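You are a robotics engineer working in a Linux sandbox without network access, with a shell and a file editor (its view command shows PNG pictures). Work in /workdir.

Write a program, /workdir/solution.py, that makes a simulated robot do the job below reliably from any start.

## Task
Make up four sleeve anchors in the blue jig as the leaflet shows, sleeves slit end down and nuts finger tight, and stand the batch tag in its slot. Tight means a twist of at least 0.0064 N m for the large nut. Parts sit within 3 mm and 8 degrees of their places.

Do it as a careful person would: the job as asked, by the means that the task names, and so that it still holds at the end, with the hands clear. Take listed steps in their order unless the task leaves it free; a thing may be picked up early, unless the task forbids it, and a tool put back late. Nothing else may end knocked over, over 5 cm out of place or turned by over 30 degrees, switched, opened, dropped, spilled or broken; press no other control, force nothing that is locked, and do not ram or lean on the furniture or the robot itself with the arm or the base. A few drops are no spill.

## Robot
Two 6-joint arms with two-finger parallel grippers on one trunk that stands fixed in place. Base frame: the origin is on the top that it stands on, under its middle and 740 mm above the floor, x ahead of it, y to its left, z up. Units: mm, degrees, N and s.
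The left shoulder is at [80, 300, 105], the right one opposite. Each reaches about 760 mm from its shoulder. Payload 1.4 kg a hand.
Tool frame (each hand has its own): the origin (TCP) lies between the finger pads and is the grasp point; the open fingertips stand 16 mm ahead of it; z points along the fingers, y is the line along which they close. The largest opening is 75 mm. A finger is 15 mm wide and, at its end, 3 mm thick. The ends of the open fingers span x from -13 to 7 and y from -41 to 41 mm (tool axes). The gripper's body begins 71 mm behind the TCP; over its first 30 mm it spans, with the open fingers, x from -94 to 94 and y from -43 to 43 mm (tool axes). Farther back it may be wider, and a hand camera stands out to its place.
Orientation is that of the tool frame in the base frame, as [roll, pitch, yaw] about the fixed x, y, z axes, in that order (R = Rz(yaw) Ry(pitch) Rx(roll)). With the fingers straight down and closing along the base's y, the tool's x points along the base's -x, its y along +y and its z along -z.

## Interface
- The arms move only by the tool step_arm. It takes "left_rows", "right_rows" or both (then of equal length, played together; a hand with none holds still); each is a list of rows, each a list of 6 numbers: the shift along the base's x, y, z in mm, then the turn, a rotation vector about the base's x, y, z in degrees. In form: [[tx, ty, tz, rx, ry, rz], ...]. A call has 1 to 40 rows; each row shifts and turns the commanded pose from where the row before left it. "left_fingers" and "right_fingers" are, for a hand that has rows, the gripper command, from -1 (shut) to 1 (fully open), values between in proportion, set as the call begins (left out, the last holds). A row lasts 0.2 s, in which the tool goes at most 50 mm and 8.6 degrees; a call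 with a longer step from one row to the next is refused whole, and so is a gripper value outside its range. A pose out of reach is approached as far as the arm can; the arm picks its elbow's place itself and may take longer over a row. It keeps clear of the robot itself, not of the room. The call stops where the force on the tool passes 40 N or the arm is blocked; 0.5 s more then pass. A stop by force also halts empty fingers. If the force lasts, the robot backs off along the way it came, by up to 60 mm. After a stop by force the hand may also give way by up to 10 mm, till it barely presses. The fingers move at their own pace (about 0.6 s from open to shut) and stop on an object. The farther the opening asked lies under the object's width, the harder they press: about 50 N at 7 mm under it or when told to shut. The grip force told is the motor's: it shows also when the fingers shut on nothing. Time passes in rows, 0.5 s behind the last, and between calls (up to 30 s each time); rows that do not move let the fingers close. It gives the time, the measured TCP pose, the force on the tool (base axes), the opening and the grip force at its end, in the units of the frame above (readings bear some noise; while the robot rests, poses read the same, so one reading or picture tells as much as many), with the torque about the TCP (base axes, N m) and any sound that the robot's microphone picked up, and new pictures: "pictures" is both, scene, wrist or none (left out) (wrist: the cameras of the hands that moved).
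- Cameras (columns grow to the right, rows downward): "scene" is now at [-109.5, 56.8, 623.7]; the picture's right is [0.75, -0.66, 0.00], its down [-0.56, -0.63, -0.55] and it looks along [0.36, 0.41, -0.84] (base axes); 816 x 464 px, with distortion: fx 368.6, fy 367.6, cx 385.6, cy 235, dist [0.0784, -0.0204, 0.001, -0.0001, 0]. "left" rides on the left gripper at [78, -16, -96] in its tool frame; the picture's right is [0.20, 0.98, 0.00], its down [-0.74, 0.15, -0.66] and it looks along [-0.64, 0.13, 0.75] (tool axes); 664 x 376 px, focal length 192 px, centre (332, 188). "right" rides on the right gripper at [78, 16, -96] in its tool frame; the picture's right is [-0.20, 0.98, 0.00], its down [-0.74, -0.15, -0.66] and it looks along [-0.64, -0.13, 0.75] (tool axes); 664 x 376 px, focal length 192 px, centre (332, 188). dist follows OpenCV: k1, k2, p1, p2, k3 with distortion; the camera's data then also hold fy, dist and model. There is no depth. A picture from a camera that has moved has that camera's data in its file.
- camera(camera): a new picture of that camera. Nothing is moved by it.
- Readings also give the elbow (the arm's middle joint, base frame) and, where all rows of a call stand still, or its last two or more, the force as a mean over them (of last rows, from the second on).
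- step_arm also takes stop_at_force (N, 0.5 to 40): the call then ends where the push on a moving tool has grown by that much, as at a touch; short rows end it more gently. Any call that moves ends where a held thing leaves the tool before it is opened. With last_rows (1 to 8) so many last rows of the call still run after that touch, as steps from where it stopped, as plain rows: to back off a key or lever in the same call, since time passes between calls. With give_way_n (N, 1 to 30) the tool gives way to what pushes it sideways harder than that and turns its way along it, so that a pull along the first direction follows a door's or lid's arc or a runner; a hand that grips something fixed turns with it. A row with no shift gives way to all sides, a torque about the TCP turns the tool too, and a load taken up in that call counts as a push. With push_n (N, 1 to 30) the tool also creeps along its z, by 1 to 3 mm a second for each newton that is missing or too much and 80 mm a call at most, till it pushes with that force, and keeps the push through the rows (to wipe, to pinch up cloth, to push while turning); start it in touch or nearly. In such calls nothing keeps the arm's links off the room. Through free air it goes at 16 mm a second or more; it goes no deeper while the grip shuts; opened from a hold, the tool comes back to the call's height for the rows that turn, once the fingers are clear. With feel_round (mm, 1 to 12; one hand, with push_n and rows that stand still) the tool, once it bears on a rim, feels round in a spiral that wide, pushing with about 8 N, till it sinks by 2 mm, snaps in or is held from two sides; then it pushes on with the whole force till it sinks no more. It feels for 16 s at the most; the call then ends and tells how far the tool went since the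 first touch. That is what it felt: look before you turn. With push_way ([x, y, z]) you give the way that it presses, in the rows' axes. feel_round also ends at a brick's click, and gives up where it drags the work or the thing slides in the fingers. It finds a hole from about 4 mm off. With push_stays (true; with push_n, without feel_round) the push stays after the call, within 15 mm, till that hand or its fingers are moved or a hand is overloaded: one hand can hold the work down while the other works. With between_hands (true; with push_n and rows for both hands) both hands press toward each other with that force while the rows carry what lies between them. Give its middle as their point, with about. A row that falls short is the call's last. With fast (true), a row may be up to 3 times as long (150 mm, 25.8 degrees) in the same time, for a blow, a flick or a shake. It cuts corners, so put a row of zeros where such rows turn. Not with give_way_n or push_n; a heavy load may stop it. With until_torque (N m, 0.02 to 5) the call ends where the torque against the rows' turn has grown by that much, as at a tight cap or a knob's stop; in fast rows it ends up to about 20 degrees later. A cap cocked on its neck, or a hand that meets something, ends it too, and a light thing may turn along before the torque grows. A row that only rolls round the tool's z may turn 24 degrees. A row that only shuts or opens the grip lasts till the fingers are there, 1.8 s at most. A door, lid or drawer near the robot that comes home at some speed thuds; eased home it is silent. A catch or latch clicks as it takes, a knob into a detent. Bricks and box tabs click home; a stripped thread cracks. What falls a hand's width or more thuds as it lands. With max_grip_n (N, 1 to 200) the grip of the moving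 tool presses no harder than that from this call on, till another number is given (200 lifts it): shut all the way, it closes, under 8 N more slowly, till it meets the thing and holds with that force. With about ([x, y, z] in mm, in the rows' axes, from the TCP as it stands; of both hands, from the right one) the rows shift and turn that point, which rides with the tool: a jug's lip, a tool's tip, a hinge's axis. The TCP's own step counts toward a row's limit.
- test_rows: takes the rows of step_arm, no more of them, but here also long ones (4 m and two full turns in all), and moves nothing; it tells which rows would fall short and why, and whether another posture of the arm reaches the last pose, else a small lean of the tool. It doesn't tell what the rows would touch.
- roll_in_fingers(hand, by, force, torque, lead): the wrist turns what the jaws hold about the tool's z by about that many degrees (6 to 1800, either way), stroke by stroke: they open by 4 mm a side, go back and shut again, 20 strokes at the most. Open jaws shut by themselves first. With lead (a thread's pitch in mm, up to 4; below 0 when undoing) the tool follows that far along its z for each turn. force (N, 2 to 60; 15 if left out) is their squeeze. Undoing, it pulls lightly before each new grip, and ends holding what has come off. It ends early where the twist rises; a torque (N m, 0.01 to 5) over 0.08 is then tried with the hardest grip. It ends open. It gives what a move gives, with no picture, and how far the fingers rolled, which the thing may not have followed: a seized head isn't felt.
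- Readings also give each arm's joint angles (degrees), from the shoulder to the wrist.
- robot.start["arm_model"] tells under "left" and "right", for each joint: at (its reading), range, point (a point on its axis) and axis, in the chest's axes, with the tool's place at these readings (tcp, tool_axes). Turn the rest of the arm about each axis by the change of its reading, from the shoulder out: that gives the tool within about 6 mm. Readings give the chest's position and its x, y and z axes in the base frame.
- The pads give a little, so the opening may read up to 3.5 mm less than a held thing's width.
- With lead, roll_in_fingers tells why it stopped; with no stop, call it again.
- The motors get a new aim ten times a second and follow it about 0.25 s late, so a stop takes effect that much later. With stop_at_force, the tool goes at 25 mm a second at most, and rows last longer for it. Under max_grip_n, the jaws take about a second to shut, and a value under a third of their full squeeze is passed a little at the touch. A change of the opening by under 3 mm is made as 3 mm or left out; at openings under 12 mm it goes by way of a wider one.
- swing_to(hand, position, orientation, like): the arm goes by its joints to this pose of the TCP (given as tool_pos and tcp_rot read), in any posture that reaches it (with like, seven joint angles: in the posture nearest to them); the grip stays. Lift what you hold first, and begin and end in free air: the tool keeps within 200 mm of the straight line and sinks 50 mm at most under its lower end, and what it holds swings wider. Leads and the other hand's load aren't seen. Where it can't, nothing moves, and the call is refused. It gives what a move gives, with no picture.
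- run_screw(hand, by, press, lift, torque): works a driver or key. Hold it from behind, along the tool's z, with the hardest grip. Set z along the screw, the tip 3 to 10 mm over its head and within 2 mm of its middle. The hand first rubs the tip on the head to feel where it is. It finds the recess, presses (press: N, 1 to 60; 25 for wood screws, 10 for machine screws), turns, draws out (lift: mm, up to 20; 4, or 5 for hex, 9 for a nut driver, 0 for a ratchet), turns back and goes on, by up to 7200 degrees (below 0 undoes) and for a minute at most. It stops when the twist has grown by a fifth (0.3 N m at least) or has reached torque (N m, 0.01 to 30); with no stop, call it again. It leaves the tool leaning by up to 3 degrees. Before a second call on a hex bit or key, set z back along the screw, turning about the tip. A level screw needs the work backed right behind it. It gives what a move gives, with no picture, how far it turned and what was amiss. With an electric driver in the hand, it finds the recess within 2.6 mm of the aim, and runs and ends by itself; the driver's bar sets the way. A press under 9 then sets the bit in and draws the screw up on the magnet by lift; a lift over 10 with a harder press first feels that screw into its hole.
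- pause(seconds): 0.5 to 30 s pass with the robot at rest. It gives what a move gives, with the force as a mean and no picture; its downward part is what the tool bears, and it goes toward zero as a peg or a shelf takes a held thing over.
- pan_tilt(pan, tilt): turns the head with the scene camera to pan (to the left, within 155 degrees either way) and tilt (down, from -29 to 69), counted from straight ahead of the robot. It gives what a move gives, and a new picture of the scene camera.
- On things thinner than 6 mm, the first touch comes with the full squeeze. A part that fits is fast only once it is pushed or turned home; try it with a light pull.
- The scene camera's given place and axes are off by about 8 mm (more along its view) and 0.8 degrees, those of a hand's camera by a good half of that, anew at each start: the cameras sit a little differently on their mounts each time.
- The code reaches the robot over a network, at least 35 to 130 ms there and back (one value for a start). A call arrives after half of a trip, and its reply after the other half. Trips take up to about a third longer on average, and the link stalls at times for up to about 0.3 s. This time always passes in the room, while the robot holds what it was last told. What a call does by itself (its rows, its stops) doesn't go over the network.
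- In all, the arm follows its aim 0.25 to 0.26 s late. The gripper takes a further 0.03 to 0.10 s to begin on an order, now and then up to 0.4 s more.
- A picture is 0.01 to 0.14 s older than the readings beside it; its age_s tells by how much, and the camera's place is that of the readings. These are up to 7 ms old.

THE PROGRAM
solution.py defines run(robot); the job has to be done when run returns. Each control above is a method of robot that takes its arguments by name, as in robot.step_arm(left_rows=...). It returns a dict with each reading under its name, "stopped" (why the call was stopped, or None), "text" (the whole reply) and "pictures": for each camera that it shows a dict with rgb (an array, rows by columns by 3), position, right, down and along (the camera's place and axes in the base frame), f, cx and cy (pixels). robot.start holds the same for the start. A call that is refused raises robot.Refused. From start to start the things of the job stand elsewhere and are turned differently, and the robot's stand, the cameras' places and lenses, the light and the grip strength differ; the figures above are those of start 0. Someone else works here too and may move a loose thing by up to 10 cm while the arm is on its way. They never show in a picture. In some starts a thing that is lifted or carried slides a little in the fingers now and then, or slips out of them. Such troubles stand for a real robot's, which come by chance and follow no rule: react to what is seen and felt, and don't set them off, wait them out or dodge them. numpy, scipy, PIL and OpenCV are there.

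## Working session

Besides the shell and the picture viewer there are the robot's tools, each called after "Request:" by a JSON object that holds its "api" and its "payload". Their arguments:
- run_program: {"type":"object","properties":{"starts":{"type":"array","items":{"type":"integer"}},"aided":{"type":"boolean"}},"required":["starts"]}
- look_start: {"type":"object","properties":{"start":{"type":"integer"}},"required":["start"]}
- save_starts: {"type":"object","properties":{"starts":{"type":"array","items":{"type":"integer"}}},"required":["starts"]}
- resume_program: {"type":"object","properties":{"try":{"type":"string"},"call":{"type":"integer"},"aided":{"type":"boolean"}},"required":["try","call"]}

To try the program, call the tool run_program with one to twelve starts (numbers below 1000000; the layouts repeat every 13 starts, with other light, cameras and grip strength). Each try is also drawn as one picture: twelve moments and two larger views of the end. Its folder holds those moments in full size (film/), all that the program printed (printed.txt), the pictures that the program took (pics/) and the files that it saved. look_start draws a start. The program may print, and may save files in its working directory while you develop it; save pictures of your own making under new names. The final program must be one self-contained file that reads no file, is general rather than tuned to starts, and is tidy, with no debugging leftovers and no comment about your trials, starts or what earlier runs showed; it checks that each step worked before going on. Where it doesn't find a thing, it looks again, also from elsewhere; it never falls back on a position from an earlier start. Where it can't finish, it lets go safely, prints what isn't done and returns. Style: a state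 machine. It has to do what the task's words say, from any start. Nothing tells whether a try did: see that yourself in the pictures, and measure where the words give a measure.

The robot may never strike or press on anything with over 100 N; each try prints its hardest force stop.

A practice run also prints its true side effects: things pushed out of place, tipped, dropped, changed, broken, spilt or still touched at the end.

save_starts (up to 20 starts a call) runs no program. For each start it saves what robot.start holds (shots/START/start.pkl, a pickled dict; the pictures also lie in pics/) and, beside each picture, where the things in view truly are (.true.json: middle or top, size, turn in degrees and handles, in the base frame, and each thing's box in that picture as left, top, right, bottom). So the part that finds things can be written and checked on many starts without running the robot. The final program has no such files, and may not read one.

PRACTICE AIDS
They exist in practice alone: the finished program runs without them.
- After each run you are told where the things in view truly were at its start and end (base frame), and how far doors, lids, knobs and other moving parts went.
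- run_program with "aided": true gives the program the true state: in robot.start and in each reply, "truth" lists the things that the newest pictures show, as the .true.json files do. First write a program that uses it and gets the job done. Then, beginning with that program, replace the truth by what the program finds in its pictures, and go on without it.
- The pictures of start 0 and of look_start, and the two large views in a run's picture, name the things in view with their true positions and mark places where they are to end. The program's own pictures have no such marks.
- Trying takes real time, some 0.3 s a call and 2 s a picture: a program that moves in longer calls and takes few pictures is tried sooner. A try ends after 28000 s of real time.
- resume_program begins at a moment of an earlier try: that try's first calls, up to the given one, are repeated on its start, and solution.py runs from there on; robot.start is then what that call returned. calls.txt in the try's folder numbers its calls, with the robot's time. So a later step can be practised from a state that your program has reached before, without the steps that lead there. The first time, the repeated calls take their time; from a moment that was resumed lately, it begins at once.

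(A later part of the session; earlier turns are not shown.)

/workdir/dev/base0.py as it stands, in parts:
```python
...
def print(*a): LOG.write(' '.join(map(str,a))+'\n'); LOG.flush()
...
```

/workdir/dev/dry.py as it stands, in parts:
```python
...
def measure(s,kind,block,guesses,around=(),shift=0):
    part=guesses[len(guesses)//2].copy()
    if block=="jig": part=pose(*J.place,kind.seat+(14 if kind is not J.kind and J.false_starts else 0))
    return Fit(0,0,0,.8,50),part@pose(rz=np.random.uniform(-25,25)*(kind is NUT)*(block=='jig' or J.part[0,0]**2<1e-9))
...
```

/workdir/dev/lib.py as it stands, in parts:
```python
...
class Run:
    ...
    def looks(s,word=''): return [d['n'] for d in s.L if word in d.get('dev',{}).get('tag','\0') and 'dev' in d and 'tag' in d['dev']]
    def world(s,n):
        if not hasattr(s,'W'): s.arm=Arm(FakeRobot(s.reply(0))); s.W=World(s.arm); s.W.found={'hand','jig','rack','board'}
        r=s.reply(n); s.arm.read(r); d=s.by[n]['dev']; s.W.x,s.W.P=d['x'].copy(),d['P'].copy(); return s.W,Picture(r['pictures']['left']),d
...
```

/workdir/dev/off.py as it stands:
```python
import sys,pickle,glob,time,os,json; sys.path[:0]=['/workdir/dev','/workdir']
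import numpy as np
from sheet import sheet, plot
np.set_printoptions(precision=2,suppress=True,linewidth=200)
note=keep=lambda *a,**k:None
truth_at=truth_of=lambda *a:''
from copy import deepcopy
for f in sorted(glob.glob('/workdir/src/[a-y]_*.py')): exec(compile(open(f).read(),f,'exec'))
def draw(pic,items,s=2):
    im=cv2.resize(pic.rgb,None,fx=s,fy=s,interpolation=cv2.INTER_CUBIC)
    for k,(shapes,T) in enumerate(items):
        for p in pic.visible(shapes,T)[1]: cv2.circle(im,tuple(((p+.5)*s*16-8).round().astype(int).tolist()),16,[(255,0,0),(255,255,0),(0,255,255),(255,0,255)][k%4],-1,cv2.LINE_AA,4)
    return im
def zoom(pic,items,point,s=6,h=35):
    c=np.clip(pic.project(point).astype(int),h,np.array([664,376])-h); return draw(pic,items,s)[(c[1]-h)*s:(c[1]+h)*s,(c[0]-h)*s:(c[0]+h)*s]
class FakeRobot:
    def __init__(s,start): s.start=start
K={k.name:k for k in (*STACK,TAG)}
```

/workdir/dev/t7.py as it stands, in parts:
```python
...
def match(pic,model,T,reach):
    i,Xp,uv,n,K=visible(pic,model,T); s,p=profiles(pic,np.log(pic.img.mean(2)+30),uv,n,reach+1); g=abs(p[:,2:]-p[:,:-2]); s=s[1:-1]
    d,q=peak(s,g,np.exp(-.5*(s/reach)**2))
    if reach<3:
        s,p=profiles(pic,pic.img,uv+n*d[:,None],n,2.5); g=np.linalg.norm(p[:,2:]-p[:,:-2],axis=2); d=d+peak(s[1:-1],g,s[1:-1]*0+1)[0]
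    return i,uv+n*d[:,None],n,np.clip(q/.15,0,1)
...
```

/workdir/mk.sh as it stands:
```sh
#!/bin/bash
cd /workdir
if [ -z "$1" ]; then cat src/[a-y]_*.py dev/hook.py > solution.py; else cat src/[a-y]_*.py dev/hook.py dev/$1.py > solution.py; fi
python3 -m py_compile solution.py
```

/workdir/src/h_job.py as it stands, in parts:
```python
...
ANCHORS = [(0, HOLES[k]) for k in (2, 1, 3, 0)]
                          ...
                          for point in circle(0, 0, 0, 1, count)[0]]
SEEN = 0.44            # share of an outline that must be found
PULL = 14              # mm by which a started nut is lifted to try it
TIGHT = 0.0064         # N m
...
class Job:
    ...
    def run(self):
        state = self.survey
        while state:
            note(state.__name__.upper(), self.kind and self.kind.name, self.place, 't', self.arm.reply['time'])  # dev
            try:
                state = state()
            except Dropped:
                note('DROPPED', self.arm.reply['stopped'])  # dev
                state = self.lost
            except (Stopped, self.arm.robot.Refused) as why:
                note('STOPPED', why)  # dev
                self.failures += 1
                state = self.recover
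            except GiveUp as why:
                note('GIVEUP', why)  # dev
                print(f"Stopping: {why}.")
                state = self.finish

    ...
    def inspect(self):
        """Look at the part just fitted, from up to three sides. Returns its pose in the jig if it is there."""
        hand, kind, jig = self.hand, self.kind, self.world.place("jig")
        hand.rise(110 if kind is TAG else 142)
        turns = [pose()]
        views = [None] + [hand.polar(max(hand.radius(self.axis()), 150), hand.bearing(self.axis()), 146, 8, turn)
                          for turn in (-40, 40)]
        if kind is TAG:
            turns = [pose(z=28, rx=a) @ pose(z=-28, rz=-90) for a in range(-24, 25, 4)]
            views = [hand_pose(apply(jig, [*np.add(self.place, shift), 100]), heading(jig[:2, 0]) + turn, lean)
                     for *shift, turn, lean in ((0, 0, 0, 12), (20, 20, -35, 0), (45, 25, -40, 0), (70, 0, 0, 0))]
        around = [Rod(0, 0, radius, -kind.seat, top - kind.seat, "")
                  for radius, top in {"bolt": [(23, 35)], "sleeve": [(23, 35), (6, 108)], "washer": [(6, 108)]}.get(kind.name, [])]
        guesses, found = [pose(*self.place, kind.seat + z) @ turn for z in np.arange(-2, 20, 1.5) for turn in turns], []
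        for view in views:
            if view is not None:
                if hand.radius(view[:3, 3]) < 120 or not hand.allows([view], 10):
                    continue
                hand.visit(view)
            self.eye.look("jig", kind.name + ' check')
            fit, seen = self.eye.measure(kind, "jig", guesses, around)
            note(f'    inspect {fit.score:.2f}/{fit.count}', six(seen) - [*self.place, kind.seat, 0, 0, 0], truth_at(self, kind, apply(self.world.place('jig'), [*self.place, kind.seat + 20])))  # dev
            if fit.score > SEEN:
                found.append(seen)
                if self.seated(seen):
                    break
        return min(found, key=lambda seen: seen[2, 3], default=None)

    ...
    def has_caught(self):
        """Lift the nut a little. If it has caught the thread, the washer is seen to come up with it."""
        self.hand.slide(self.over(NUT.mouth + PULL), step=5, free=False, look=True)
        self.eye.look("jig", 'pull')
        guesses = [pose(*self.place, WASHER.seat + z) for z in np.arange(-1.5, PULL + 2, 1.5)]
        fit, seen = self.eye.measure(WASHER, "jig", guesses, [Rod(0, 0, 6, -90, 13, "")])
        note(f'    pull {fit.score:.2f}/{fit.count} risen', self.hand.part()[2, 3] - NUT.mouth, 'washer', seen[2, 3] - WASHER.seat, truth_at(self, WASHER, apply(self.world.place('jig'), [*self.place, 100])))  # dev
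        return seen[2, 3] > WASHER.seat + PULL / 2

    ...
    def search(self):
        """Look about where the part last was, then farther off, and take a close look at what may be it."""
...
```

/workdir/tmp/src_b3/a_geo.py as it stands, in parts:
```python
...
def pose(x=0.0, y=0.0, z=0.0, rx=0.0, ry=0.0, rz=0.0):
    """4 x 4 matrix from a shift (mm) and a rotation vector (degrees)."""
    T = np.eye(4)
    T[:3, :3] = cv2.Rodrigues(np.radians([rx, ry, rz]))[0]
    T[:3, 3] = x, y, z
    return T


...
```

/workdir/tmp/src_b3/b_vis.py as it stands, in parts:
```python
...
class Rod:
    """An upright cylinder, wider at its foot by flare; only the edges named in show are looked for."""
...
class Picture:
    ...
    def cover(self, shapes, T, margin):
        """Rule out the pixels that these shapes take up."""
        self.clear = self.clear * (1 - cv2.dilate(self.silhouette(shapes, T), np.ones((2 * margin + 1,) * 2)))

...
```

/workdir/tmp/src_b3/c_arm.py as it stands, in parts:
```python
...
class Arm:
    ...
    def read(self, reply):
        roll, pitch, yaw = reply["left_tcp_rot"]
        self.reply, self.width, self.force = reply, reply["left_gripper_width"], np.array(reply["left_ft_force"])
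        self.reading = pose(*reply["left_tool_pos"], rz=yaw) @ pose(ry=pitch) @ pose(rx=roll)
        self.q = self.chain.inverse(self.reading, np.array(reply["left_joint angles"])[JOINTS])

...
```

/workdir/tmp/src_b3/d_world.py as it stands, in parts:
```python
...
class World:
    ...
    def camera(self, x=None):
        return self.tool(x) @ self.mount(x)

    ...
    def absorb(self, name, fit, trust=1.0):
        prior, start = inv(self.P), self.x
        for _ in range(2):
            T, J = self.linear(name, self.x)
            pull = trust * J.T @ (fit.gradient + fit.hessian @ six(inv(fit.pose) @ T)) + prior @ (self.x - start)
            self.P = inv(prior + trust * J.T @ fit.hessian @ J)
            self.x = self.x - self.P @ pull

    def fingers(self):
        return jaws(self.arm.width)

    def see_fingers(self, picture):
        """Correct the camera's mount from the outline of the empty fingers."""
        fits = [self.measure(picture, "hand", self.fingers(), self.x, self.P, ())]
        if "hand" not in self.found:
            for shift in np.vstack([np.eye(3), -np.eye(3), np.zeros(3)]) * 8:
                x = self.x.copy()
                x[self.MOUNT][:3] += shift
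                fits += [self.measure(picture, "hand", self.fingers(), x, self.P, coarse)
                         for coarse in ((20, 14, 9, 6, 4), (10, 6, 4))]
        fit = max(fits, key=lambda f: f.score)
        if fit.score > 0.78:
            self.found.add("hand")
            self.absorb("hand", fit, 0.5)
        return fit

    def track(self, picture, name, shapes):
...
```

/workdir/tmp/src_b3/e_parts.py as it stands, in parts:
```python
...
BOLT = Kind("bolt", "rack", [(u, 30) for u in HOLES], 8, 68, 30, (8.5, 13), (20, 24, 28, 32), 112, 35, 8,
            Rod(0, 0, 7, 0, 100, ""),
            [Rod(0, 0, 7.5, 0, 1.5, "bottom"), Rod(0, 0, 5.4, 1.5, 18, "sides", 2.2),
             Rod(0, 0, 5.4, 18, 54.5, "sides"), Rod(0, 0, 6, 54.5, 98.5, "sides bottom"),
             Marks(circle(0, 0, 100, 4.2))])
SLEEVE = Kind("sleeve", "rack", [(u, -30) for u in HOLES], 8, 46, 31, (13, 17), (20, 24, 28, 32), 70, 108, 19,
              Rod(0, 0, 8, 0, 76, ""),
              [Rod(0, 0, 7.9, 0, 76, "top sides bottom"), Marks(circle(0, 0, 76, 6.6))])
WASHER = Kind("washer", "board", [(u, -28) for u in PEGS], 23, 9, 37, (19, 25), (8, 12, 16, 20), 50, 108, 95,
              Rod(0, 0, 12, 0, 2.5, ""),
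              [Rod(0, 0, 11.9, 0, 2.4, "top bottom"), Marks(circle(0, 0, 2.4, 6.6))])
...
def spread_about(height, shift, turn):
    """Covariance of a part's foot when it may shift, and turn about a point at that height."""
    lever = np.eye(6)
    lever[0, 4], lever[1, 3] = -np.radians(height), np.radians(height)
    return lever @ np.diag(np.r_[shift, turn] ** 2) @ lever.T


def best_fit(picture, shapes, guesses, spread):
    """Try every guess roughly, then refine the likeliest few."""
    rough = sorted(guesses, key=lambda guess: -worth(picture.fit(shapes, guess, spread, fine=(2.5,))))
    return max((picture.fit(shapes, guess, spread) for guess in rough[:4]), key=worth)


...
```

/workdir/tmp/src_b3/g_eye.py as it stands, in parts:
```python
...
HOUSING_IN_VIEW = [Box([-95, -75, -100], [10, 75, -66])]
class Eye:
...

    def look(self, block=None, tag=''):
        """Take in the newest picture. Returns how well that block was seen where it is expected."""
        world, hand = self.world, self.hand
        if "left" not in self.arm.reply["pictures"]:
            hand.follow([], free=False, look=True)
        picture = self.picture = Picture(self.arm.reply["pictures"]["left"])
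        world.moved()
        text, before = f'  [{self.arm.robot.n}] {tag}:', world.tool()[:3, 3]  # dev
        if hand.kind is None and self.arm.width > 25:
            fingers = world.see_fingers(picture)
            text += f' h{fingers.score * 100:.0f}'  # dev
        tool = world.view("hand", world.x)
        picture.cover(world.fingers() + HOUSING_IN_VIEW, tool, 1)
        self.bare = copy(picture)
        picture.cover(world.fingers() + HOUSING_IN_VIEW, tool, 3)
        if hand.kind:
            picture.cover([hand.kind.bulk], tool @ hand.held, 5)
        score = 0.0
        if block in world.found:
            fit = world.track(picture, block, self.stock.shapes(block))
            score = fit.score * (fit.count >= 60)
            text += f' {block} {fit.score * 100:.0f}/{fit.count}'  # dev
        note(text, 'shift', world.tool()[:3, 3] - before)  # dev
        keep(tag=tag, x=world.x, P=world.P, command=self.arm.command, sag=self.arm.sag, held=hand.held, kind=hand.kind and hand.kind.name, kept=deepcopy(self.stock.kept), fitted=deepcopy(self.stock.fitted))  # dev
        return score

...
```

View /workdir/tmp/a.png

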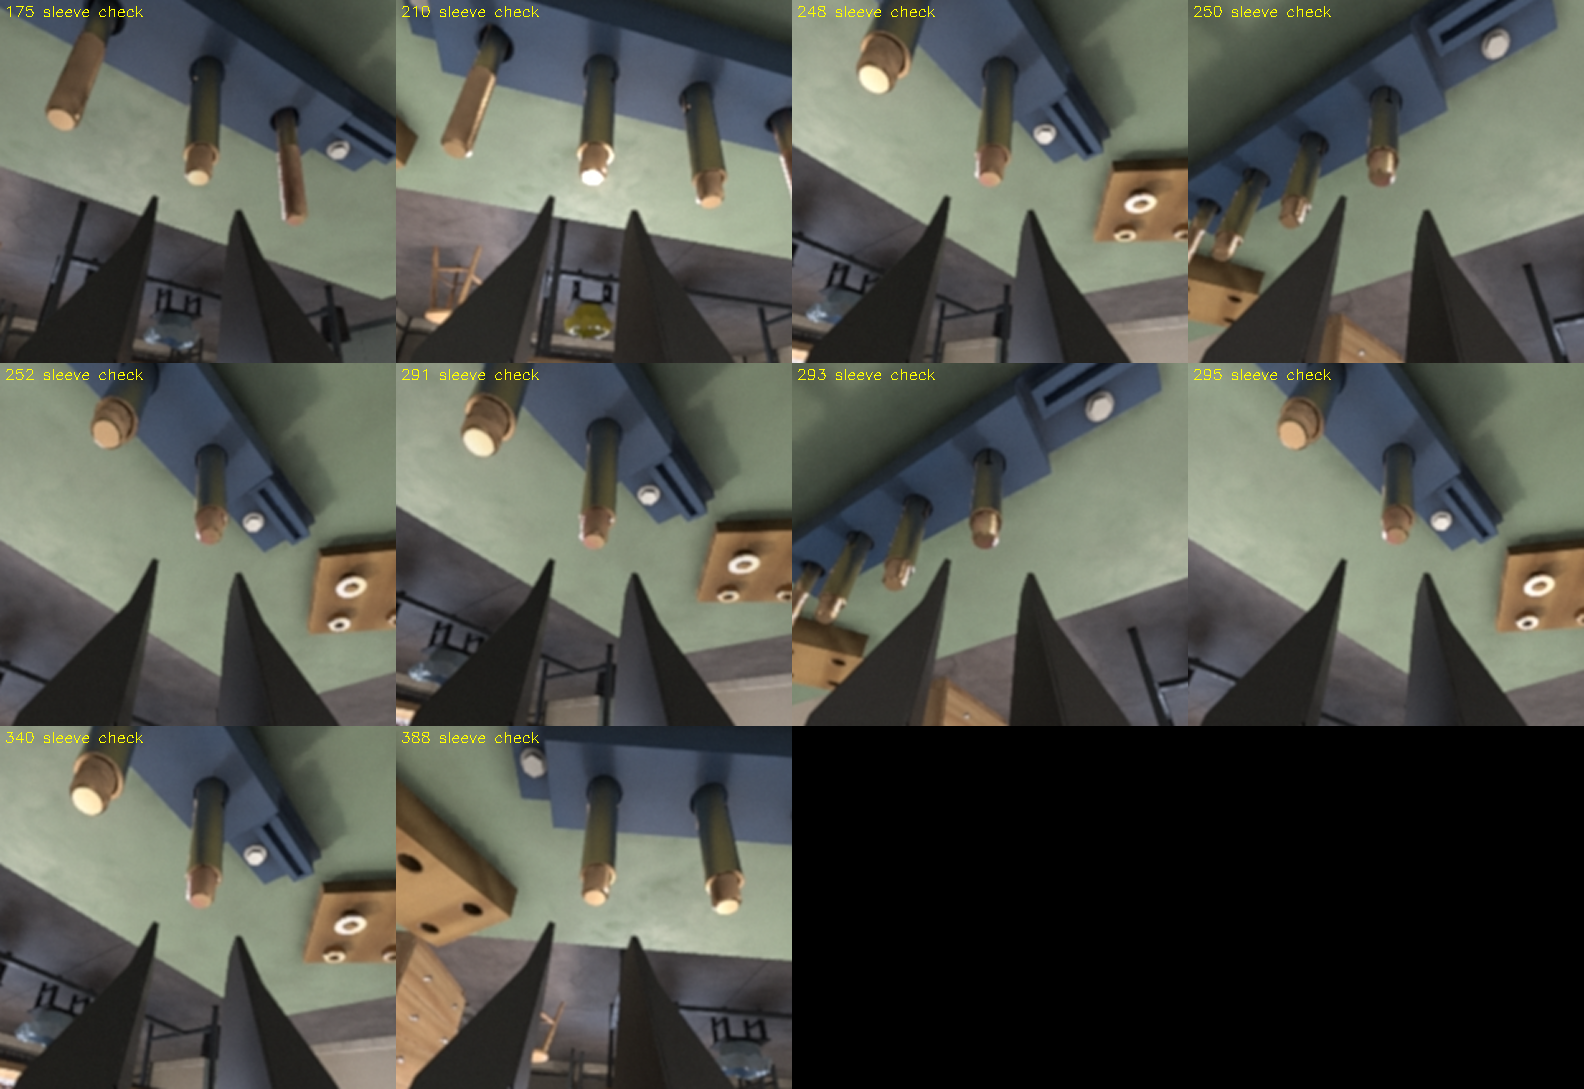

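```bash
cd /workdir; cat > dev/t42.py <<'E'
exec(open('/workdir/dev/lib.py').read())
rows=[]
def meas(W,pic,kind,place,zs):
    around=[Rod(0,0,radius,-kind.seat,top-kind.seat,"") for radius,top in {"bolt":[(23,35)],"sleeve":[(23,35),(6,108)],"washer":[(6,108)]}[kind.name]]
    view=W.view('jig',W.x)
    fit=best_fit(pic,[*kind.outline,*around],[view@pose(*place,kind.seat+z) for z in zs],spread_about(0,(.7,.7,.6),(.4,.4,.1)))
    return fit.score,(inv(view)@fit.pose)[2,3]-kind.seat,fit.count
for name in sys.argv[1:]:
    R=Run(name); out={}
    for k,nxt in ((BOLT,SLEEVE),(SLEEVE,WASHER),(WASHER,None)):
        for n in R.looks(k.name+' check'):
            W,pic,d=R.world(n); pic.cover(W.fingers()+HOUSING_IN_VIEW,W.view('hand',W.x),1)
            if not d['fitted'][k.name]: continue
            place=d['fitted'][k.name][-1]
            out.setdefault(k.name+'+',[]).append(meas(W,pic,k,place,np.arange(-2,3,1.5))[0])
            out.setdefault(k.name+'+hi',[]).append(meas(W,pic,k,place,np.arange(7,20,1.5))[0])
            if nxt: out.setdefault(nxt.name+'-',[]).append(meas(W,pic,nxt,place,np.arange(-2,3,1.5))[0])
            if k is BOLT:
                for p in ANCHORS:
                    if p not in d['fitted']['bolt'] and abs(p[1]-place[1])<60: out.setdefault('bolt-',[]).append(meas(W,pic,BOLT,p,np.arange(-2,3,1.5))[0])
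    print(name,' | '.join(f"{k} {min(v)*100:.0f}-{max(v)*100:.0f}" for k,v in sorted(out.items())))
E
python3 dev/t42.py 030_start17 030_start24 030_start35 030_start60 029_start4 029_start26 029_start35 028_start39 028_start43 028_start49 028_start55 028_start57 028_start59 027_start45 027_start53 027_start54
```

```text
030_start17 bolt+ 74-83 | bolt+hi 48-55 | bolt- 3-5 | sleeve+ 68-72 | sleeve+hi 52-56 | sleeve- 14-22 | washer+ 61-79 | washer+hi 27-40 | washer- 24-33
030_start24 bolt+ 73-88 | bolt+hi 48-57 | bolt- 7-8 | sleeve+ 66-80 | sleeve+hi 52-57 | sleeve- 20-22 | washer+ 62-79 | washer+hi 28-37 | washer- 24-34
030_start35 bolt+ 55-73 | bolt+hi 37-46 | bolt- 2-7 | sleeve+ 44-60 | sleeve+hi 37-56 | sleeve- 16-19 | washer+ 46-69 | washer+hi 17-34 | washer- 13-21
030_start60 bolt+ 54-78 | bolt+hi 36-51 | bolt- 2-5 | sleeve+ 36-62 | sleeve+hi 32-55 | sleeve- 13-21 | washer+ 49-75 | washer+hi 23-32 | washer- 15-28
029_start4 bolt+ 66-77 | bolt+hi 43-54 | bolt- 2-4 | sleeve+ 48-62 | sleeve+hi 43-53 | sleeve- 13-16 | washer+ 51-75 | washer+hi 25-38 | washer- 24-27
029_start26 bolt+ 64-82 | bolt+hi 41-53 | bolt- 3-6 | sleeve+ 55-69 | sleeve+hi 45-57 | sleeve- 14-16 | washer+ 53-73 | washer+hi 22-34 | washer- 21-24
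029_start35 bolt+ 53-70 | bolt+hi 37-46 | bolt- 4-8 | sleeve+ 47-59 | sleeve+hi 40-55 | sleeve- 13-18 | washer+ 60-67 | washer+hi 17-27 | washer- 16-22
028_start39 bolt+ 5-76 | bolt+hi 6-47 | bolt- 4-16 | sleeve+ 15-33 | sleeve+hi 12-23 | sleeve- 5-22 | washer- 15-27
028_start43 bolt+ 68-87 | bolt+hi 44-57 | bolt- 4-5 | sleeve+ 73-82 | sleeve+hi 58-63 | sleeve- 17-22 | washer+ 24-71 | washer+hi 26-43 | washer- 28-35
028_start49 bolt+ 11-67 | bolt+hi 8-49 | bolt- 3-6 | sleeve+ 50-51 | sleeve+hi 48-49 | sleeve- 11-29 | washer+ 62-68 | washer+hi 25-27 | washer- 21-21
028_start55 bolt+ 71-79 | bolt+hi 44-54 | bolt- 4-7 | sleeve+ 62-66 | sleeve+hi 52-54 | sleeve- 17-22 | washer+ 71-79 | washer+hi 29-38 | washer- 25-30
028_start57 bolt+ 11-76 | bolt+hi 12-46 | bolt- 3-31 | sleeve+ 19-62 | sleeve+hi 17-50 | sleeve- 14-23 | washer+ 69-74 | washer+hi 29-36 | washer- 16-25
028_start59 bolt+ 75-78 | bolt+hi 49-50 | bolt- 8-35 | sleeve+ 68-69 | sleeve+hi 57-59 | sleeve- 24-26 | washer+ 74-78 | washer+hi 31-47 | washer- 23-25
027_start45 bolt+ 54-82 | bolt+hi 40-59 | bolt- 3-6 | sleeve+ 53-67 | sleeve+hi 51-59 | sleeve- 14-30 | washer+ 58-74 | washer+hi 24-33 | washer- 20-27
027_start53 bolt+ 73-86 | bolt+hi 46-58 | bolt- 3-7 | sleeve+ 65-77 | sleeve+hi 51-61 | sleeve- 16-22 | washer+ 58-76 | washer+hi 24-39 | washer- 25-29
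027_start54 bolt+ 70-87 | bolt+hi 47-58 | bolt- 5-11 | sleeve+ 64-75 | sleeve+hi 56-59 | sleeve- 18-24 | washer+ 70-86 | washer+hi 24-39 | washer- 26-37
```

```bash
cd /workdir; grep -vE "^      \. " runs/030_start17/dev.txt | awk '/APPROACH washer \(0, -28\)/{f=1} /APPROACH washer \(0, 84\)/{f=0} f' | grep -E "^[A-Z]|gauge|down 100|seated|\] washer" | cut -c1-190; echo; for r in runs/029* runs/030*; do awk '/^APPROACH/{k=$2} /gauge/{ if(k=="washer") print }' $r/dev.txt | python3 -c "
import sys,re
o=[]
for l in sys.stdin:
    m=re.match(r'\s+gauge (\S+)/(\d+) (\S+) \[(.*?)\] other (\S+)/(\d+) (\S+) \[(.*?)\](.*)',l)
    z=float(m[8].split()[2]) if float(m[7])>float(m[3])+3 else float(m[4].split()[2])
    t=re.search(r'\[(.*?)\]',m[9]); o.append('%.1f/%s'%(z,t[1].split(', ')[2] if t else '-'))
print('$r',' '.join(o))"; done
```

```text
APPROACH washer (0, -28) t 487.00
  [638] washer watch: h96 shift [-0.    0.01 -0.02]
REACH washer (0, -28) t 492.30
  [641] washer above: h95 board 72/254 shift [-0.22  0.12 -0.03]
TAKE washer (0, -28) t 495.40
  [644] washer around: h94 board 67/239 shift [ 0.02 -0.06  0.08]
LIFT washer (0, -28) t 500.90
  [647] washer lifted: shift [0. 0. 0.]
    gauge 0.21/34 -5 [-0.1   0.03 -0.15  0.    0.09 -0.  ] other 0.72/35 13 [-0.22  0.07 -2.32  0.02 -0.2   0.  ] ('TRUTH', [12.1, -5.5, 0.1], 1)
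CARRY washer (0, -28) t 504.50
  [649] washer near: jig 54/94 shift [ 0.05 -0.02 -0.07]
    gauge 0.58/35 8 [-0.12  0.04 -2.5   0.02  0.07  0.  ] other 0.58/35 8 [ 0.23  0.05 -3.41  0.01 -0.11 -0.  ] ('TRUTH', [7.9, 1.4, 2.6], 0)
AIM washer (0, -28) t 509.90
  [650] washer high: jig 52/127 shift [-0.45 -0.12 -0.21]
    gauge 0.56/35 7 [-0.05  0.04 -2.52  0.02  0.11  0.  ] other 0.56/35 7 [-0.14  0.03 -2.26  0.01  0.15 -0.  ] ('TRUTH', [8.8, 2.0, 2.2], 1)
  [655] washer hover: jig 54/130 shift [-0.12 -0.07 -0.12]
    gauge 0.57/35 8 [-0.05  0.06 -2.52  0.02  0.17  0.  ] other 0.57/35 8 [-0.18  0.05 -2.31  0.01  0.26 -0.  ] ('TRUTH', [9.2, 2.3, 2.5], 1)
INSERT washer (0, -28) t 516.70
    down 100 err [ 1.22 -1.69  5.4 ] [0. 0.]
    down 100 err [ 0.37 -0.79  5.26] [1.5 0. ]
    down 100 err [ 0.25 -0.91  5.2 ] [0.  1.5]
    down 100 err [ 1.14 -1.28  5.18] [-1.5  0. ]
    down 100 err [ 1.95 -2.11  5.44] [-0.  -1.5]
RETRY washer (0, -28) t 555.00
RECOVER washer (0, -28) t 555.00
CARRY washer (0, -28) t 556.20
  [706] washer near: jig 51/93 shift [ 0.21 -0.01 -0.02]
    gauge 0.57/35 8 [-0.07  0.04 -2.59  0.02 -0.03  0.  ] other 0.60/35 9 [-0.2   0.05 -2.37  0.02  0.08 -0.  ] ('TRUTH', [8.6, 2.3, 2.4], 1)
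AIM washer (0, -28) t 558.30
  [707] washer high: jig 50/126 shift [ 0.38  0.1  -0.04]
    gauge 0.60/35 9 [-0.03  0.05 -2.54  0.02  0.01 -0.  ] other 0.59/35 9 [-0.12  0.03 -2.21  0.01  0.04 -0.  ] ('TRUTH', [9.0, 2.1, 3.1], 0)
  [711] washer hover: jig 53/128 shift [-0.38 -0.07 -0.21]
    gauge 0.55/35 7 [-0.04  0.05 -2.54  0.01  0.06 -0.  ] other 0.56/35 7 [-0.16  0.04 -2.3   0.01  0.16 -0.  ] ('TRUTH', [8.6, 2.0, 2.3], 0)
INSERT washer (0, -28) t 564.40
    down 100 err [ 1.25 -1.55  5.38] [0. 0.]
    down 100 err [ 0.68 -2.09  1.99] [1.5 0. ]
SEAT washer (0, -28) t 574.80
    seated 91.57 95
CHECK washer (0, -28) t 580.60
  [732] washer check: h92 jig 51/132 shift [-0.34 -0.09 -0.08]
JUDGE washer (0, -28) t 583.10
ADVANCE washer (0, -28) t 583.10
CHOOSE washer (0, -28) t 583.10

runs/029_start24 0.2/-0.6 0.3/-0.3 0.3/-0.6 0.4/-1.0 0.1/0.0 0.2/-0.1 0.2/-0.3 0.2/-0.9 0.2/-0.4 0.3/-0.2 0.3/-0.5 0.4/-0.2 2.0/-0.1 1.9/-1.7 1.9/-1.8 1.8/-2.2
runs/029_start26 -0.2/-0.9 -0.2/-0.7 -0.2/-1.4 -0.2/-1.7 0.1/-1.3 0.2/-0.9 0.3/-1.1 0.3/-1.0 0.1/-0.3 0.2/-1.0 0.2/-1.1 0.3/-1.0 0.4/-0.4 0.5/-0.7 0.4/-0.8 0.5/-0.3
runs/029_start35 0.1/-0.5 0.5/-0.3 0.7/-1.2 0.6/-0.9 0.9/-0.9 1.5/-0.7 1.7/-1.6 1.7/-2.7 0.2/-0.5 0.3/-1.3 0.4/-0.6 0.5/-0.9 -0.2/-0.4 -0.3/0.3 -0.3/0.3 -0.3/0.2
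runs/029_start4 0.1/-0.2 0.0/-0.4 -0.0/-0.1 0.1/-1.0 0.4/-0.1 0.4/-0.1 0.3/-0.5 0.3/-0.6 0.2/-0.0 0.4/-0.4 0.6/-1.2 0.6/-2.0 0.5/-0.7 0.5/-0.5 0.4/-0.9 0.6/-0.9
runs/030_start17 0.2/-0.6 0.3/0.0 0.3/-0.4 0.3/-0.1 -2.3/0.1 -2.5/2.6 -2.5/2.2 -2.5/2.5 -2.6/2.4 -2.5/3.1 -2.5/2.3 0.3/-0.6 0.4/-0.6 0.5/-1.8 0.4/-1.2 0.7/-0.3 0.9/-0.8 0.8/-1.7 0.9/-0.8
runs/030_start24 0.1/-0.5 0.2/-0.7 0.2/-0.5 0.2/-1.1 0.1/-0.9 -0.1/-1.0 -0.2/-0.8 -0.2/-1.1 0.3/-0.6 0.4/-0.3 0.4/-0.7 0.4/-0.2 -0.8/-0.3 -1.1/0.4 -1.3/0.9 -1.4/1.4
runs/030_start35 -0.1/-0.8 0.1/0.0 0.1/-1.2 0.1/-1.2 0.3/-1.4 0.5/-0.6 0.6/-1.2 0.6/-0.9 0.4/-0.3 0.5/-0.6 0.6/-1.3 0.7/-0.9 0.5/-0.5 0.8/-0.8 0.8/-0.8 1.0/-1.4
runs/030_start60 0.1/-0.9 0.1/-0.4 0.0/-1.5 0.1/-1.6 0.2/-0.4 0.0/-0.9 -0.1/-1.4 0.1/-1.0 0.3/-0.4 0.6/0.0 0.7/-1.7 0.7/-1.3 -0.4/0.2 -0.4/0.9 -0.3/0.4 -0.4/0.5
```

```bash
cd /workdir; python3 - <<'E'
p='src/h_job.py'; s=open(p).read()
s=s.replace('''        guesses, found = [pose(*self.place, kind.seat + z) @ turn for z in np.arange(-2, 20, 1.5) for turn in turns], []
''','''        guesses, found = [[pose(*self.place, kind.seat + z) @ turn for z in np.arange(*heights, 1.5) for turn in turns]
                          for heights in ((-2, 5), (7, 20))], []
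''')
s=s.replace('''            fit, seen = self.eye.measure(kind, "jig", guesses, around)
''','''            low, raised = (self.eye.measure(kind, "jig", group, around) for group in guesses)
            fit, seen = raised if raised[0].score > low[0].score + 0.06 else low
''')
s=s.replace("if fit.score > SEEN:","if fit.score > SEEN[kind.name]:")
s=s.replace('''SEEN = 0.44            # share of an outline that must be found
''','''SEEN = {"bolt": 0.42, "sleeve": 0.33, "washer": 0.42, "tag": 0.44}            # share of its outline that must be found
''')
open(p,'w').write(s)
E
cat src/g_search.py
```

```text
# ---------------------------------------------------------------- stray parts

def halves(radius, z):
    points, along = circle(0, 0, z, radius, 10)
    return [(points[k:k + 5], along[k:k + 5]) for k in (0, 5)]


# What a stray part is looked for by, about its middle and with x towards the camera: groups of edges that must
# all be seen, and points that have its colour.
SKETCHES = {
    "bolt": ([line([0, y, -50], [0, y, 50], 10) for y in (5.8, -5.8)], line([0, 0, -50], [0, 0, 50], 6)[0]),
    "sleeve": ([line([0, y, -38], [0, y, 38], 10) for y in (8, -8)], line([0, 0, -36], [0, 0, 36], 6)[0]),
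    "washer": (halves(11.9, 1) + [circle(0, 0, 1, 6.6, 10)], circle(0, 0, 1, 9.2, 6)[0]),
    "nut": ([circle(0, 0, 5, 5.8, 10), circle(0, 0, 4, 10, 10)], circle(0, 0, 5, 8, 6)[0]),
    "tag": ([line([-25, 0, z], [25, 0, z], 5) for z in (28, -28)] + [line([x, 0, -28], [x, 0, 28], 5) for x in (25, -25)],
            np.array([[x, 0, z] for x in (-21, 0, 21) for z in (-24, 24)], float))}


class Sighting:
    """A picture reduced to the edges that the known things do not explain."""

    def __init__(self, picture, world, stock, kind):
        self.picture, self.kind, self.back = picture, kind, inv(world.camera())
        known, foreign = copy(picture), picture.green < -0.06
        for block in BLOCKS:
            shapes, view = stock.shapes(block), world.view(block, world.x)
            foreign &= picture.silhouette(shapes, view) == 0
            known.cover([shape for shape in shapes if isinstance(shape, (Rod, Screen))], view, 1)
            for u, v in picture.visible(shapes, view)[1]:
                cv2.circle(known.clear, (round(u), round(v)), 2, 0, -1)
        known.clear *= ~self.bulky(foreign, world.camera())
        slope = cv2.Sobel(picture.smooth, -1, 1, 0) + 1j * cv2.Sobel(picture.smooth, -1, 0, 1)
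        doubled = (slope ** 2).sum(2) / 64
        doubled *= np.clip((abs(doubled) ** 0.5 - 2.5) / 7, 0, 1) / (abs(doubled) + 1e-6)
        colour = picture.green > 0.1 if kind is TAG else (picture.green < -0.06) & (picture.warm > -0.1) & (picture.light > -1.1)
        self.layers = np.float32(np.dstack([doubled.real, doubled.imag, np.ones_like(colour), colour]) * known.clear[..., None])
        self.lure = self.layers[..., 3] * cv2.GaussianBlur(np.float32(abs(doubled) * known.clear), (0, 0), 3) ** 2

    def spots(self, heights, random):
        """Points at these heights that lie on something unexplained in the picture."""
        chance = np.float64(self.lure.ravel()) + 1e-6
        v, u = np.unravel_index(random.choice(chance.size, len(heights), p=chance / chance.sum()), self.lure.shape)
        uv = np.c_[u, v] + random.normal(0, 2, (len(u), 2))
        rays = np.c_[(uv - self.picture.centre) / self.picture.f, np.ones(len(u))] @ self.back[:3, :3]
        eye = inv(self.back)[:3, 3]
        return eye + rays * ((eye[2] - heights) / np.maximum(-rays[:, 2], 0.3))[:, None]

    def bulky(self, foreign, camera):
        """The pixels in and about patches that are too broad to be a part."""
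        v, u = np.indices(foreign.shape)
        rays = np.dstack([(np.dstack([u, v]) - self.picture.centre) / self.picture.f, np.ones(u.shape)])
        millimetres = camera[2, 3] / np.maximum(-rays @ camera[2, :3], 0.05) / self.picture.f
        core = cv2.distanceTransform(np.uint8(foreign), cv2.DIST_L2, 3) * millimetres > 15
        return cv2.distanceTransform(np.uint8(~core), cv2.DIST_L2, 3) < 20 / millimetres + 2

    def blur(self, pixels):
        self.map = cv2.GaussianBlur(self.layers, (0, 0), pixels)
        self.gain = (1 + (pixels / 1.6) ** 2) ** 0.5

    def support(self, middles, axes, sides):
        """How much speaks for the part at each of many poses; nothing where they are hidden."""
        edges, inside = SKETCHES[self.kind.name]
        R = np.float32(self.back[:3, :3].T)
        middles, axes = middles @ R + np.float32(self.back[:3, 3]), axes @ R
        sides = sides @ R if self.kind is TAG else unit(np.cross(middles, axes))
        frames = np.stack([np.cross(sides, axes), sides, axes], 1)

        def read(points):
            seen = np.float32(points) @ frames + middles[:, None]
            rays = seen[..., :2] / np.maximum(seen[..., 2:], 1)
            return rays, self.picture.sample(self.map, rays * self.picture.f + self.picture.centre, cv2.BORDER_CONSTANT)

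        groups = []
        for points, along in edges:
            (rays, value), along = read(points), np.float32(along) @ frames
            u, v = np.moveaxis(along[..., :2] - rays * along[..., 2:], -1, 0)
            edge = (value[..., 0] * (v * v - u * u) - value[..., 1] * 2 * u * v) / (u * u + v * v + 0.02)
            groups.append((np.minimum(self.gain * edge, value[..., 2]) - 0.25 * value[..., 2]).mean(1))
        value = read(inside)[1]
        return (np.min(groups, 0) + np.mean(groups, 0)) / 2 + 0.7 * (value[..., 3] - 0.9 * value[..., 2]).mean(1)


class Search:
    """Finds the pose of a stray part by trying very many and breeding the best."""

    def __init__(self, world, kind, near):
        self.world, self.kind, self.near, self.random = world, kind, near, np.random.default_rng(0)
        self.sightings, self.ruled_out = [], []

    def resting(self, middles, axes, sides):
        """Height at which the part's middle comes to rest when it is turned that way."""
        wide = self.kind.bulk.corners[:, 0].max()
        steps = np.linspace(-0.5, 0.5, 7 if self.kind.length > 50 else 2) * self.kind.length
        points = middles[:, None] + axes[:, None] * steps[:, None]
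        below = wide * (abs(np.cross(sides, axes)[:, 2]) if self.kind is TAG else np.sqrt(1.000001 - axes[:, 2] ** 2))
        return (self.world.ground(points, 3 * self.kind.rod) - axes[:, 2:] * steps).max(1) + below

    def scatter(self, count, sightings, near=None):
        """Poses on what the pictures show, or about a place: half of them lying or standing plainly."""
        random, rod = self.random, self.kind.rod
        plain = random.choice([0, 90], count, p=(0.3, 0.7) if rod else (0.6, 0.4) if self.kind is TAG else (1, 0))
        lean = np.radians(np.where(random.random(count) < 0.5, plain, random.uniform(0, 90 if rod else 45, count)))
        way = random.uniform(0, 2 * np.pi, count)
        axes = np.c_[np.sin(lean) * np.cos(way), np.sin(lean) * np.sin(way), np.cos(lean)]
        sides = np.cross(np.c_[-np.sin(way), np.cos(way), np.zeros(count)], axes)
        if near is None:
            heights = random.choice([3, 3, 17, 30], count) + self.kind.length / 2 * axes[:, 2]
            middles = np.vstack([seen.spots(z, random) for seen, z in zip(sightings, np.array_split(heights, len(sightings)))])
        else:
            middles = near + random.normal(0, 1, (count, 3)) * random.choice([5, 12], (count, 1))
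        middles[:, 2] = self.resting(middles, axes, sides) - self.depth(middles, axes) * random.uniform(0, 1.3, count).clip(0, 1)
        return np.float32([middles, axes, sides])

    def depth(self, middles, axes):
        """How far a rod may be sunk in a hole under its foot."""
        depth = np.zeros(len(middles))
        if self.kind.rod:
            feet = middles - axes * np.sign(axes[:, 2:]) * (self.kind.length / 2 - 15)
            for block, spots in (("rack", BOLT.spots + SLEEVE.spots), ("jig", [(0, y) for y in HOLES])):
                for hole in apply(self.world.place(block), [[*spot, 0] for spot in spots]):
                    depth[(norm(feet[:, :2] - hole[:2], axis=1) < 12) & (abs(axes[:, 2]) > 0.7)] = 26
        return depth

    def vary(self, poses, size):
        middles, axes, sides = poses
        shift, turn, roll = self.random.normal(0, size, poses.shape)
        axes = unit(axes + turn * 1.5 / max(self.kind.length, 20))
        sides = unit(np.cross(np.cross(axes, sides + roll / 30), axes))
        return np.float32([middles + shift + axes * roll[:, :1] * self.kind.length / 40, axes, sides])

    def scores(self, poses, sightings):
        """Mean support in the pictures, less a toll for floating, sinking in and leaning."""
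        total = np.zeros(poses.shape[1])
        for k in range(0, len(total), 10000):
            total[k:k + 10000] = sum(sighting.support(*poses[:, k:k + 10000]) for sighting in sightings)
        afloat, upright = poses[0, :, 2] - self.resting(*poses), abs(poses[1, :, 2])
        toll = 0.03 * np.maximum(0, afloat - 12) + 0.1 * np.maximum(0, -afloat - 3 - self.depth(*poses[:2]))
        toll += 0.01 * np.maximum(0, norm(poses[0, :, :2] - self.world.arm.chain.foot, axis=1) - 560)
        askew = np.sqrt(1.000001 - upright ** 2)
        if self.kind in (WASHER, NUT):
            toll += 0.5 * askew * (1 + 2 * (upright < 0.7))
        else:
            toll += 1.5 * askew * upright * (self.world.ground(poses[0], self.kind.length / 2) == 0)
        for middle in self.ruled_out:
            toll += 9 * (norm(poses[0] - middle, axis=1) < 20)
        return total - toll

    def breed(self, poses, sightings):
        """The likeliest pose of the part's middle, and how much speaks for it."""
        for blur, count, size in ((2.5, 3000, 2.5), (2, 1000, 2), (1.5, 300, 1.2), (1, 100, 0.7), (0.7, 30, 0.4), (0.7, 1, 0)):
            for sighting in sightings:
                sighting.blur(blur)
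            scores = self.scores(poses, sightings)
            kept = poses[:, np.argsort(-scores)[:count]]
            poses = np.concatenate([kept] + [self.vary(kept, size) for _ in range(30)], 1)
        middle, axis, side = kept[:, 0]
        return frame([np.cross(side, axis), side, axis], middle), scores.max()

    def likeliest(self):
        """The place that most looks like the part in the newest pictures, if any does."""
        middle, score = self.breed(self.scatter(200000, self.sightings[-3:]), self.sightings[-6:])
        note('    likeliest', middle[:3, 3], tilt(middle), score)  # dev
        return middle[:3, 3] if score > 0.4 else None

    def polish(self, guess, spread, sightings):
        """Fit the outline in several pictures at once. Returns the pose and the fits."""
        part, unsure = guess, spread_about(self.kind.length / 2, (0.8,) * 3, (0.3,) * 3)
        shapes = self.kind.outline + self.world.burying(guess)
        for _ in range(3):
            hessian = inv(spread)
            pull = hessian @ six(inv(part) @ guess)
            fits = [seen.picture.fit(shapes, seen.back @ part, spread + unsure) for seen in sightings]
            for seen, fit in zip(sightings, fits):
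                weight = fit.hessian @ inv(np.eye(6) + unsure @ fit.hessian)
                hessian, pull = hessian + weight, pull + weight @ six(inv(seen.back @ part) @ fit.pose)
            part = part @ pose(*np.linalg.solve(hessian, pull))
        return part, fits

    def share(self, part):
        """The share of the outline that the newest pictures show of a part at that very pose."""
        fits = self.polish(part, spread_about(0, (0.7,) * 3, (0.5,) * 3), self.sightings[-3:])[1]
        return sum(fit.score * fit.count for fit in fits) / max(1, sum(fit.count for fit in fits))

    def examine(self, near):
        """The pose of the part's foot from the last few, close pictures; None if it is not the part."""
        kind, sightings = self.kind, self.sightings[-3:]
        middle, support = self.breed(self.scatter(60000, sightings, near), sightings)
        middle = middle @ pose(rx=180 * (tilt(middle) > 90))
        axis, lying = middle[:3, 2], kind.rod and tilt(middle) > 75
        if lying:
            axis = unit(axis * [1, 1, 0])
        elif tilt(middle) < (3 if kind.rod else 14):
            axis = np.array([0, 0, 1.0])
        side = unit(np.cross(axis, middle[:3, 0]))
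        level = frame([np.cross(side, axis), side, axis], middle[:3, 3])
        rest = self.resting(level[None, :3, 3], axis[None], side[None])[0]
        settled = axis[2] in (0, 1) and abs(level[2, 3] - rest) < 6
        if settled:
            middle, middle[2, 3] = level, rest
        middle = middle if kind is TAG else facing(middle, [0.01, 0, -1])
        spread = spread_about(kind.length / 2, (1 if settled and lying else 2, 2, 1 if settled and not lying else 2),
                              (3 if lying or not settled else 0.3, 0.3 if settled else 3, 2))
        variants = [pose(rx=flip) @ pose(z=z) for flip in (0, 180)[:1 + (tilt(middle) > 55)] for z in (-6, -3, 0, 3, 6)] \
            if kind.rod else [pose(rz=a) for a in range(0, 60 if kind is NUT else 1, 10)]
        part, fits = max((self.polish(middle @ variant @ pose(z=-kind.length / 2), spread, sightings) for variant in variants),
                         key=lambda option: sum(map(worth, option[1])))
        if kind is SLEEVE and tilt(middle) > 55:
            note('    slit', self.slit(part), self.slit(part @ pose(z=kind.length, rx=180)))  # dev
            part = max(part, part @ pose(z=kind.length, rx=180), key=self.slit)
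        note('    examine', apply(part, [0, 0, kind.length / 2]), 'axis', part[:3, 2], 'settled', settled, 'support', support / 3, [f'{f.score:.2f}/{f.count}' for f in fits])  # dev
        if support / 3 > 0.2 and sum(map(worth, fits)) > 0.08 * sum(fit.count for fit in fits):
            return part
        self.ruled_out.append(near)
        return None

    def slit(self, sleeve):
        """How clearly a dark line runs up from the sleeve's foot to a dark spot."""
        best = 0.0
        for seen in self.sightings:
            T = seen.back @ sleeve
            a, z = np.meshgrid(np.radians(heading(inv(T)[:2, 3]) + np.arange(-70, 71, 7)), np.arange(5.0, 72))
            uv = seen.picture.project(apply(T, np.dstack([8 * np.cos(a), 8 * np.sin(a), z])))
            if seen.picture.sample(seen.picture.clear, uv, cv2.BORDER_CONSTANT).min() > 0.5:
                light = seen.picture.sample(seen.picture.light, uv)
                darker = (light[::-1] - light)[:26, 2:-2].mean(0)
                spot = (light[29:36].mean(0) - light[21:29].min(0)).max()
                best = max(best, (darker - np.median(darker)).max() + spot / 2)
        return best
```

```bash
cd /workdir; cat > final.sh <<'E'
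#!/bin/bash
cd /workdir
python3 - <<'P'
import glob,re
s=''.join(open(f).read() for f in sorted(glob.glob('src/[a-y]_*.py')))
s=''.join(l for l in s.splitlines(True) if not l.rstrip().endswith('# dev'))
s=re.sub(r"look\((None|[^,()]+), (?:kind\.name \+ )?'[^']*'\)",r"look(\1)",s).replace("look(None)","look()")
s=s.replace("def look(self, block=None, tag=''):","def look(self, block=None):")
s=s.replace("fingers = world.see_fingers(picture)","world.see_fingers(picture)")
s=s.replace('''            self.absorb("hand", fit, 0.5)
        return fit
''','''            self.absorb("hand", fit, 0.5)
''')
s=s.replace("except (Stopped, self.arm.robot.Refused) as why:\n                self.failures","except (Stopped, self.arm.robot.Refused):\n                self.failures")
s=s.replace('fit, seen = self.eye.measure(WASHER','_, seen = self.eye.measure(WASHER')
s=re.sub(r"\n{4,}","\n\n\n",s).rstrip()+"\n"
assert not re.search(r"\b(note|keep|dump|Spy|truth_at|truth_of)\(",s)
open(sys.argv[1] if False else 'tmp/final.py','w').write(s)
P
python3 -m py_compile tmp/final.py
E
sed -i "s/open(sys.argv\[1\] if False else 'tmp\/final.py','w')/open('tmp\/final.py','w')/" final.sh; chmod +x final.sh
python3 - <<'E'
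p='/workdir/src/a_geo.py'; s=open(p).read()
s='''"""Makes up four sleeve anchors in the blue jig and stands the batch tag in its slot.

The left arm does the whole job, guided by its hand camera. The outlines of the jig, the rack and the board are
fitted in each picture, and a Kalman filter turns these fits into the blocks' places and the errors of the arm's own
readings. A state machine (Job) then takes each part, measures how it sits in the fingers, fits it and checks it: the
bolts, the sleeves, the washers, the nuts, and last the tag. A part that has gone astray is searched for and taken up
again. Units are mm, degrees and N.
"""

'''+s
open(p,'w').write(s)
E
./final.sh; wc tmp/final.py; python3 -m pyflakes tmp/final.py 2>&1 | head; awk 'length>125' tmp/final.py | wc -l; grep -B6 HEAL runs/030_start17/dev.txt | cut -c1-150; ./mk.sh x6
```

```text
 1896 11498 93816 tmp/final.py
python3.13: No module named pyflakes
10
    travel legs 1 gap 99.00
      . 2 [229.9 299.1 150.7] F [0.8 0.8 1.7] w 75.00  
  [2] seek: h96 shift [-0.  0.  0.]
    find jig None (np.float64(0.81), 242) [172.5  154.51   2.99]
    travel legs 1 gap 98.80
      . 3 [152.04 122.41 149.96] F [-0.1  0.6 -1.2] w 49.00  
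    HEAL jig 0.19 0.89 [-17.5   -0.34  -1.18  -0.29   1.79   0.09]
```

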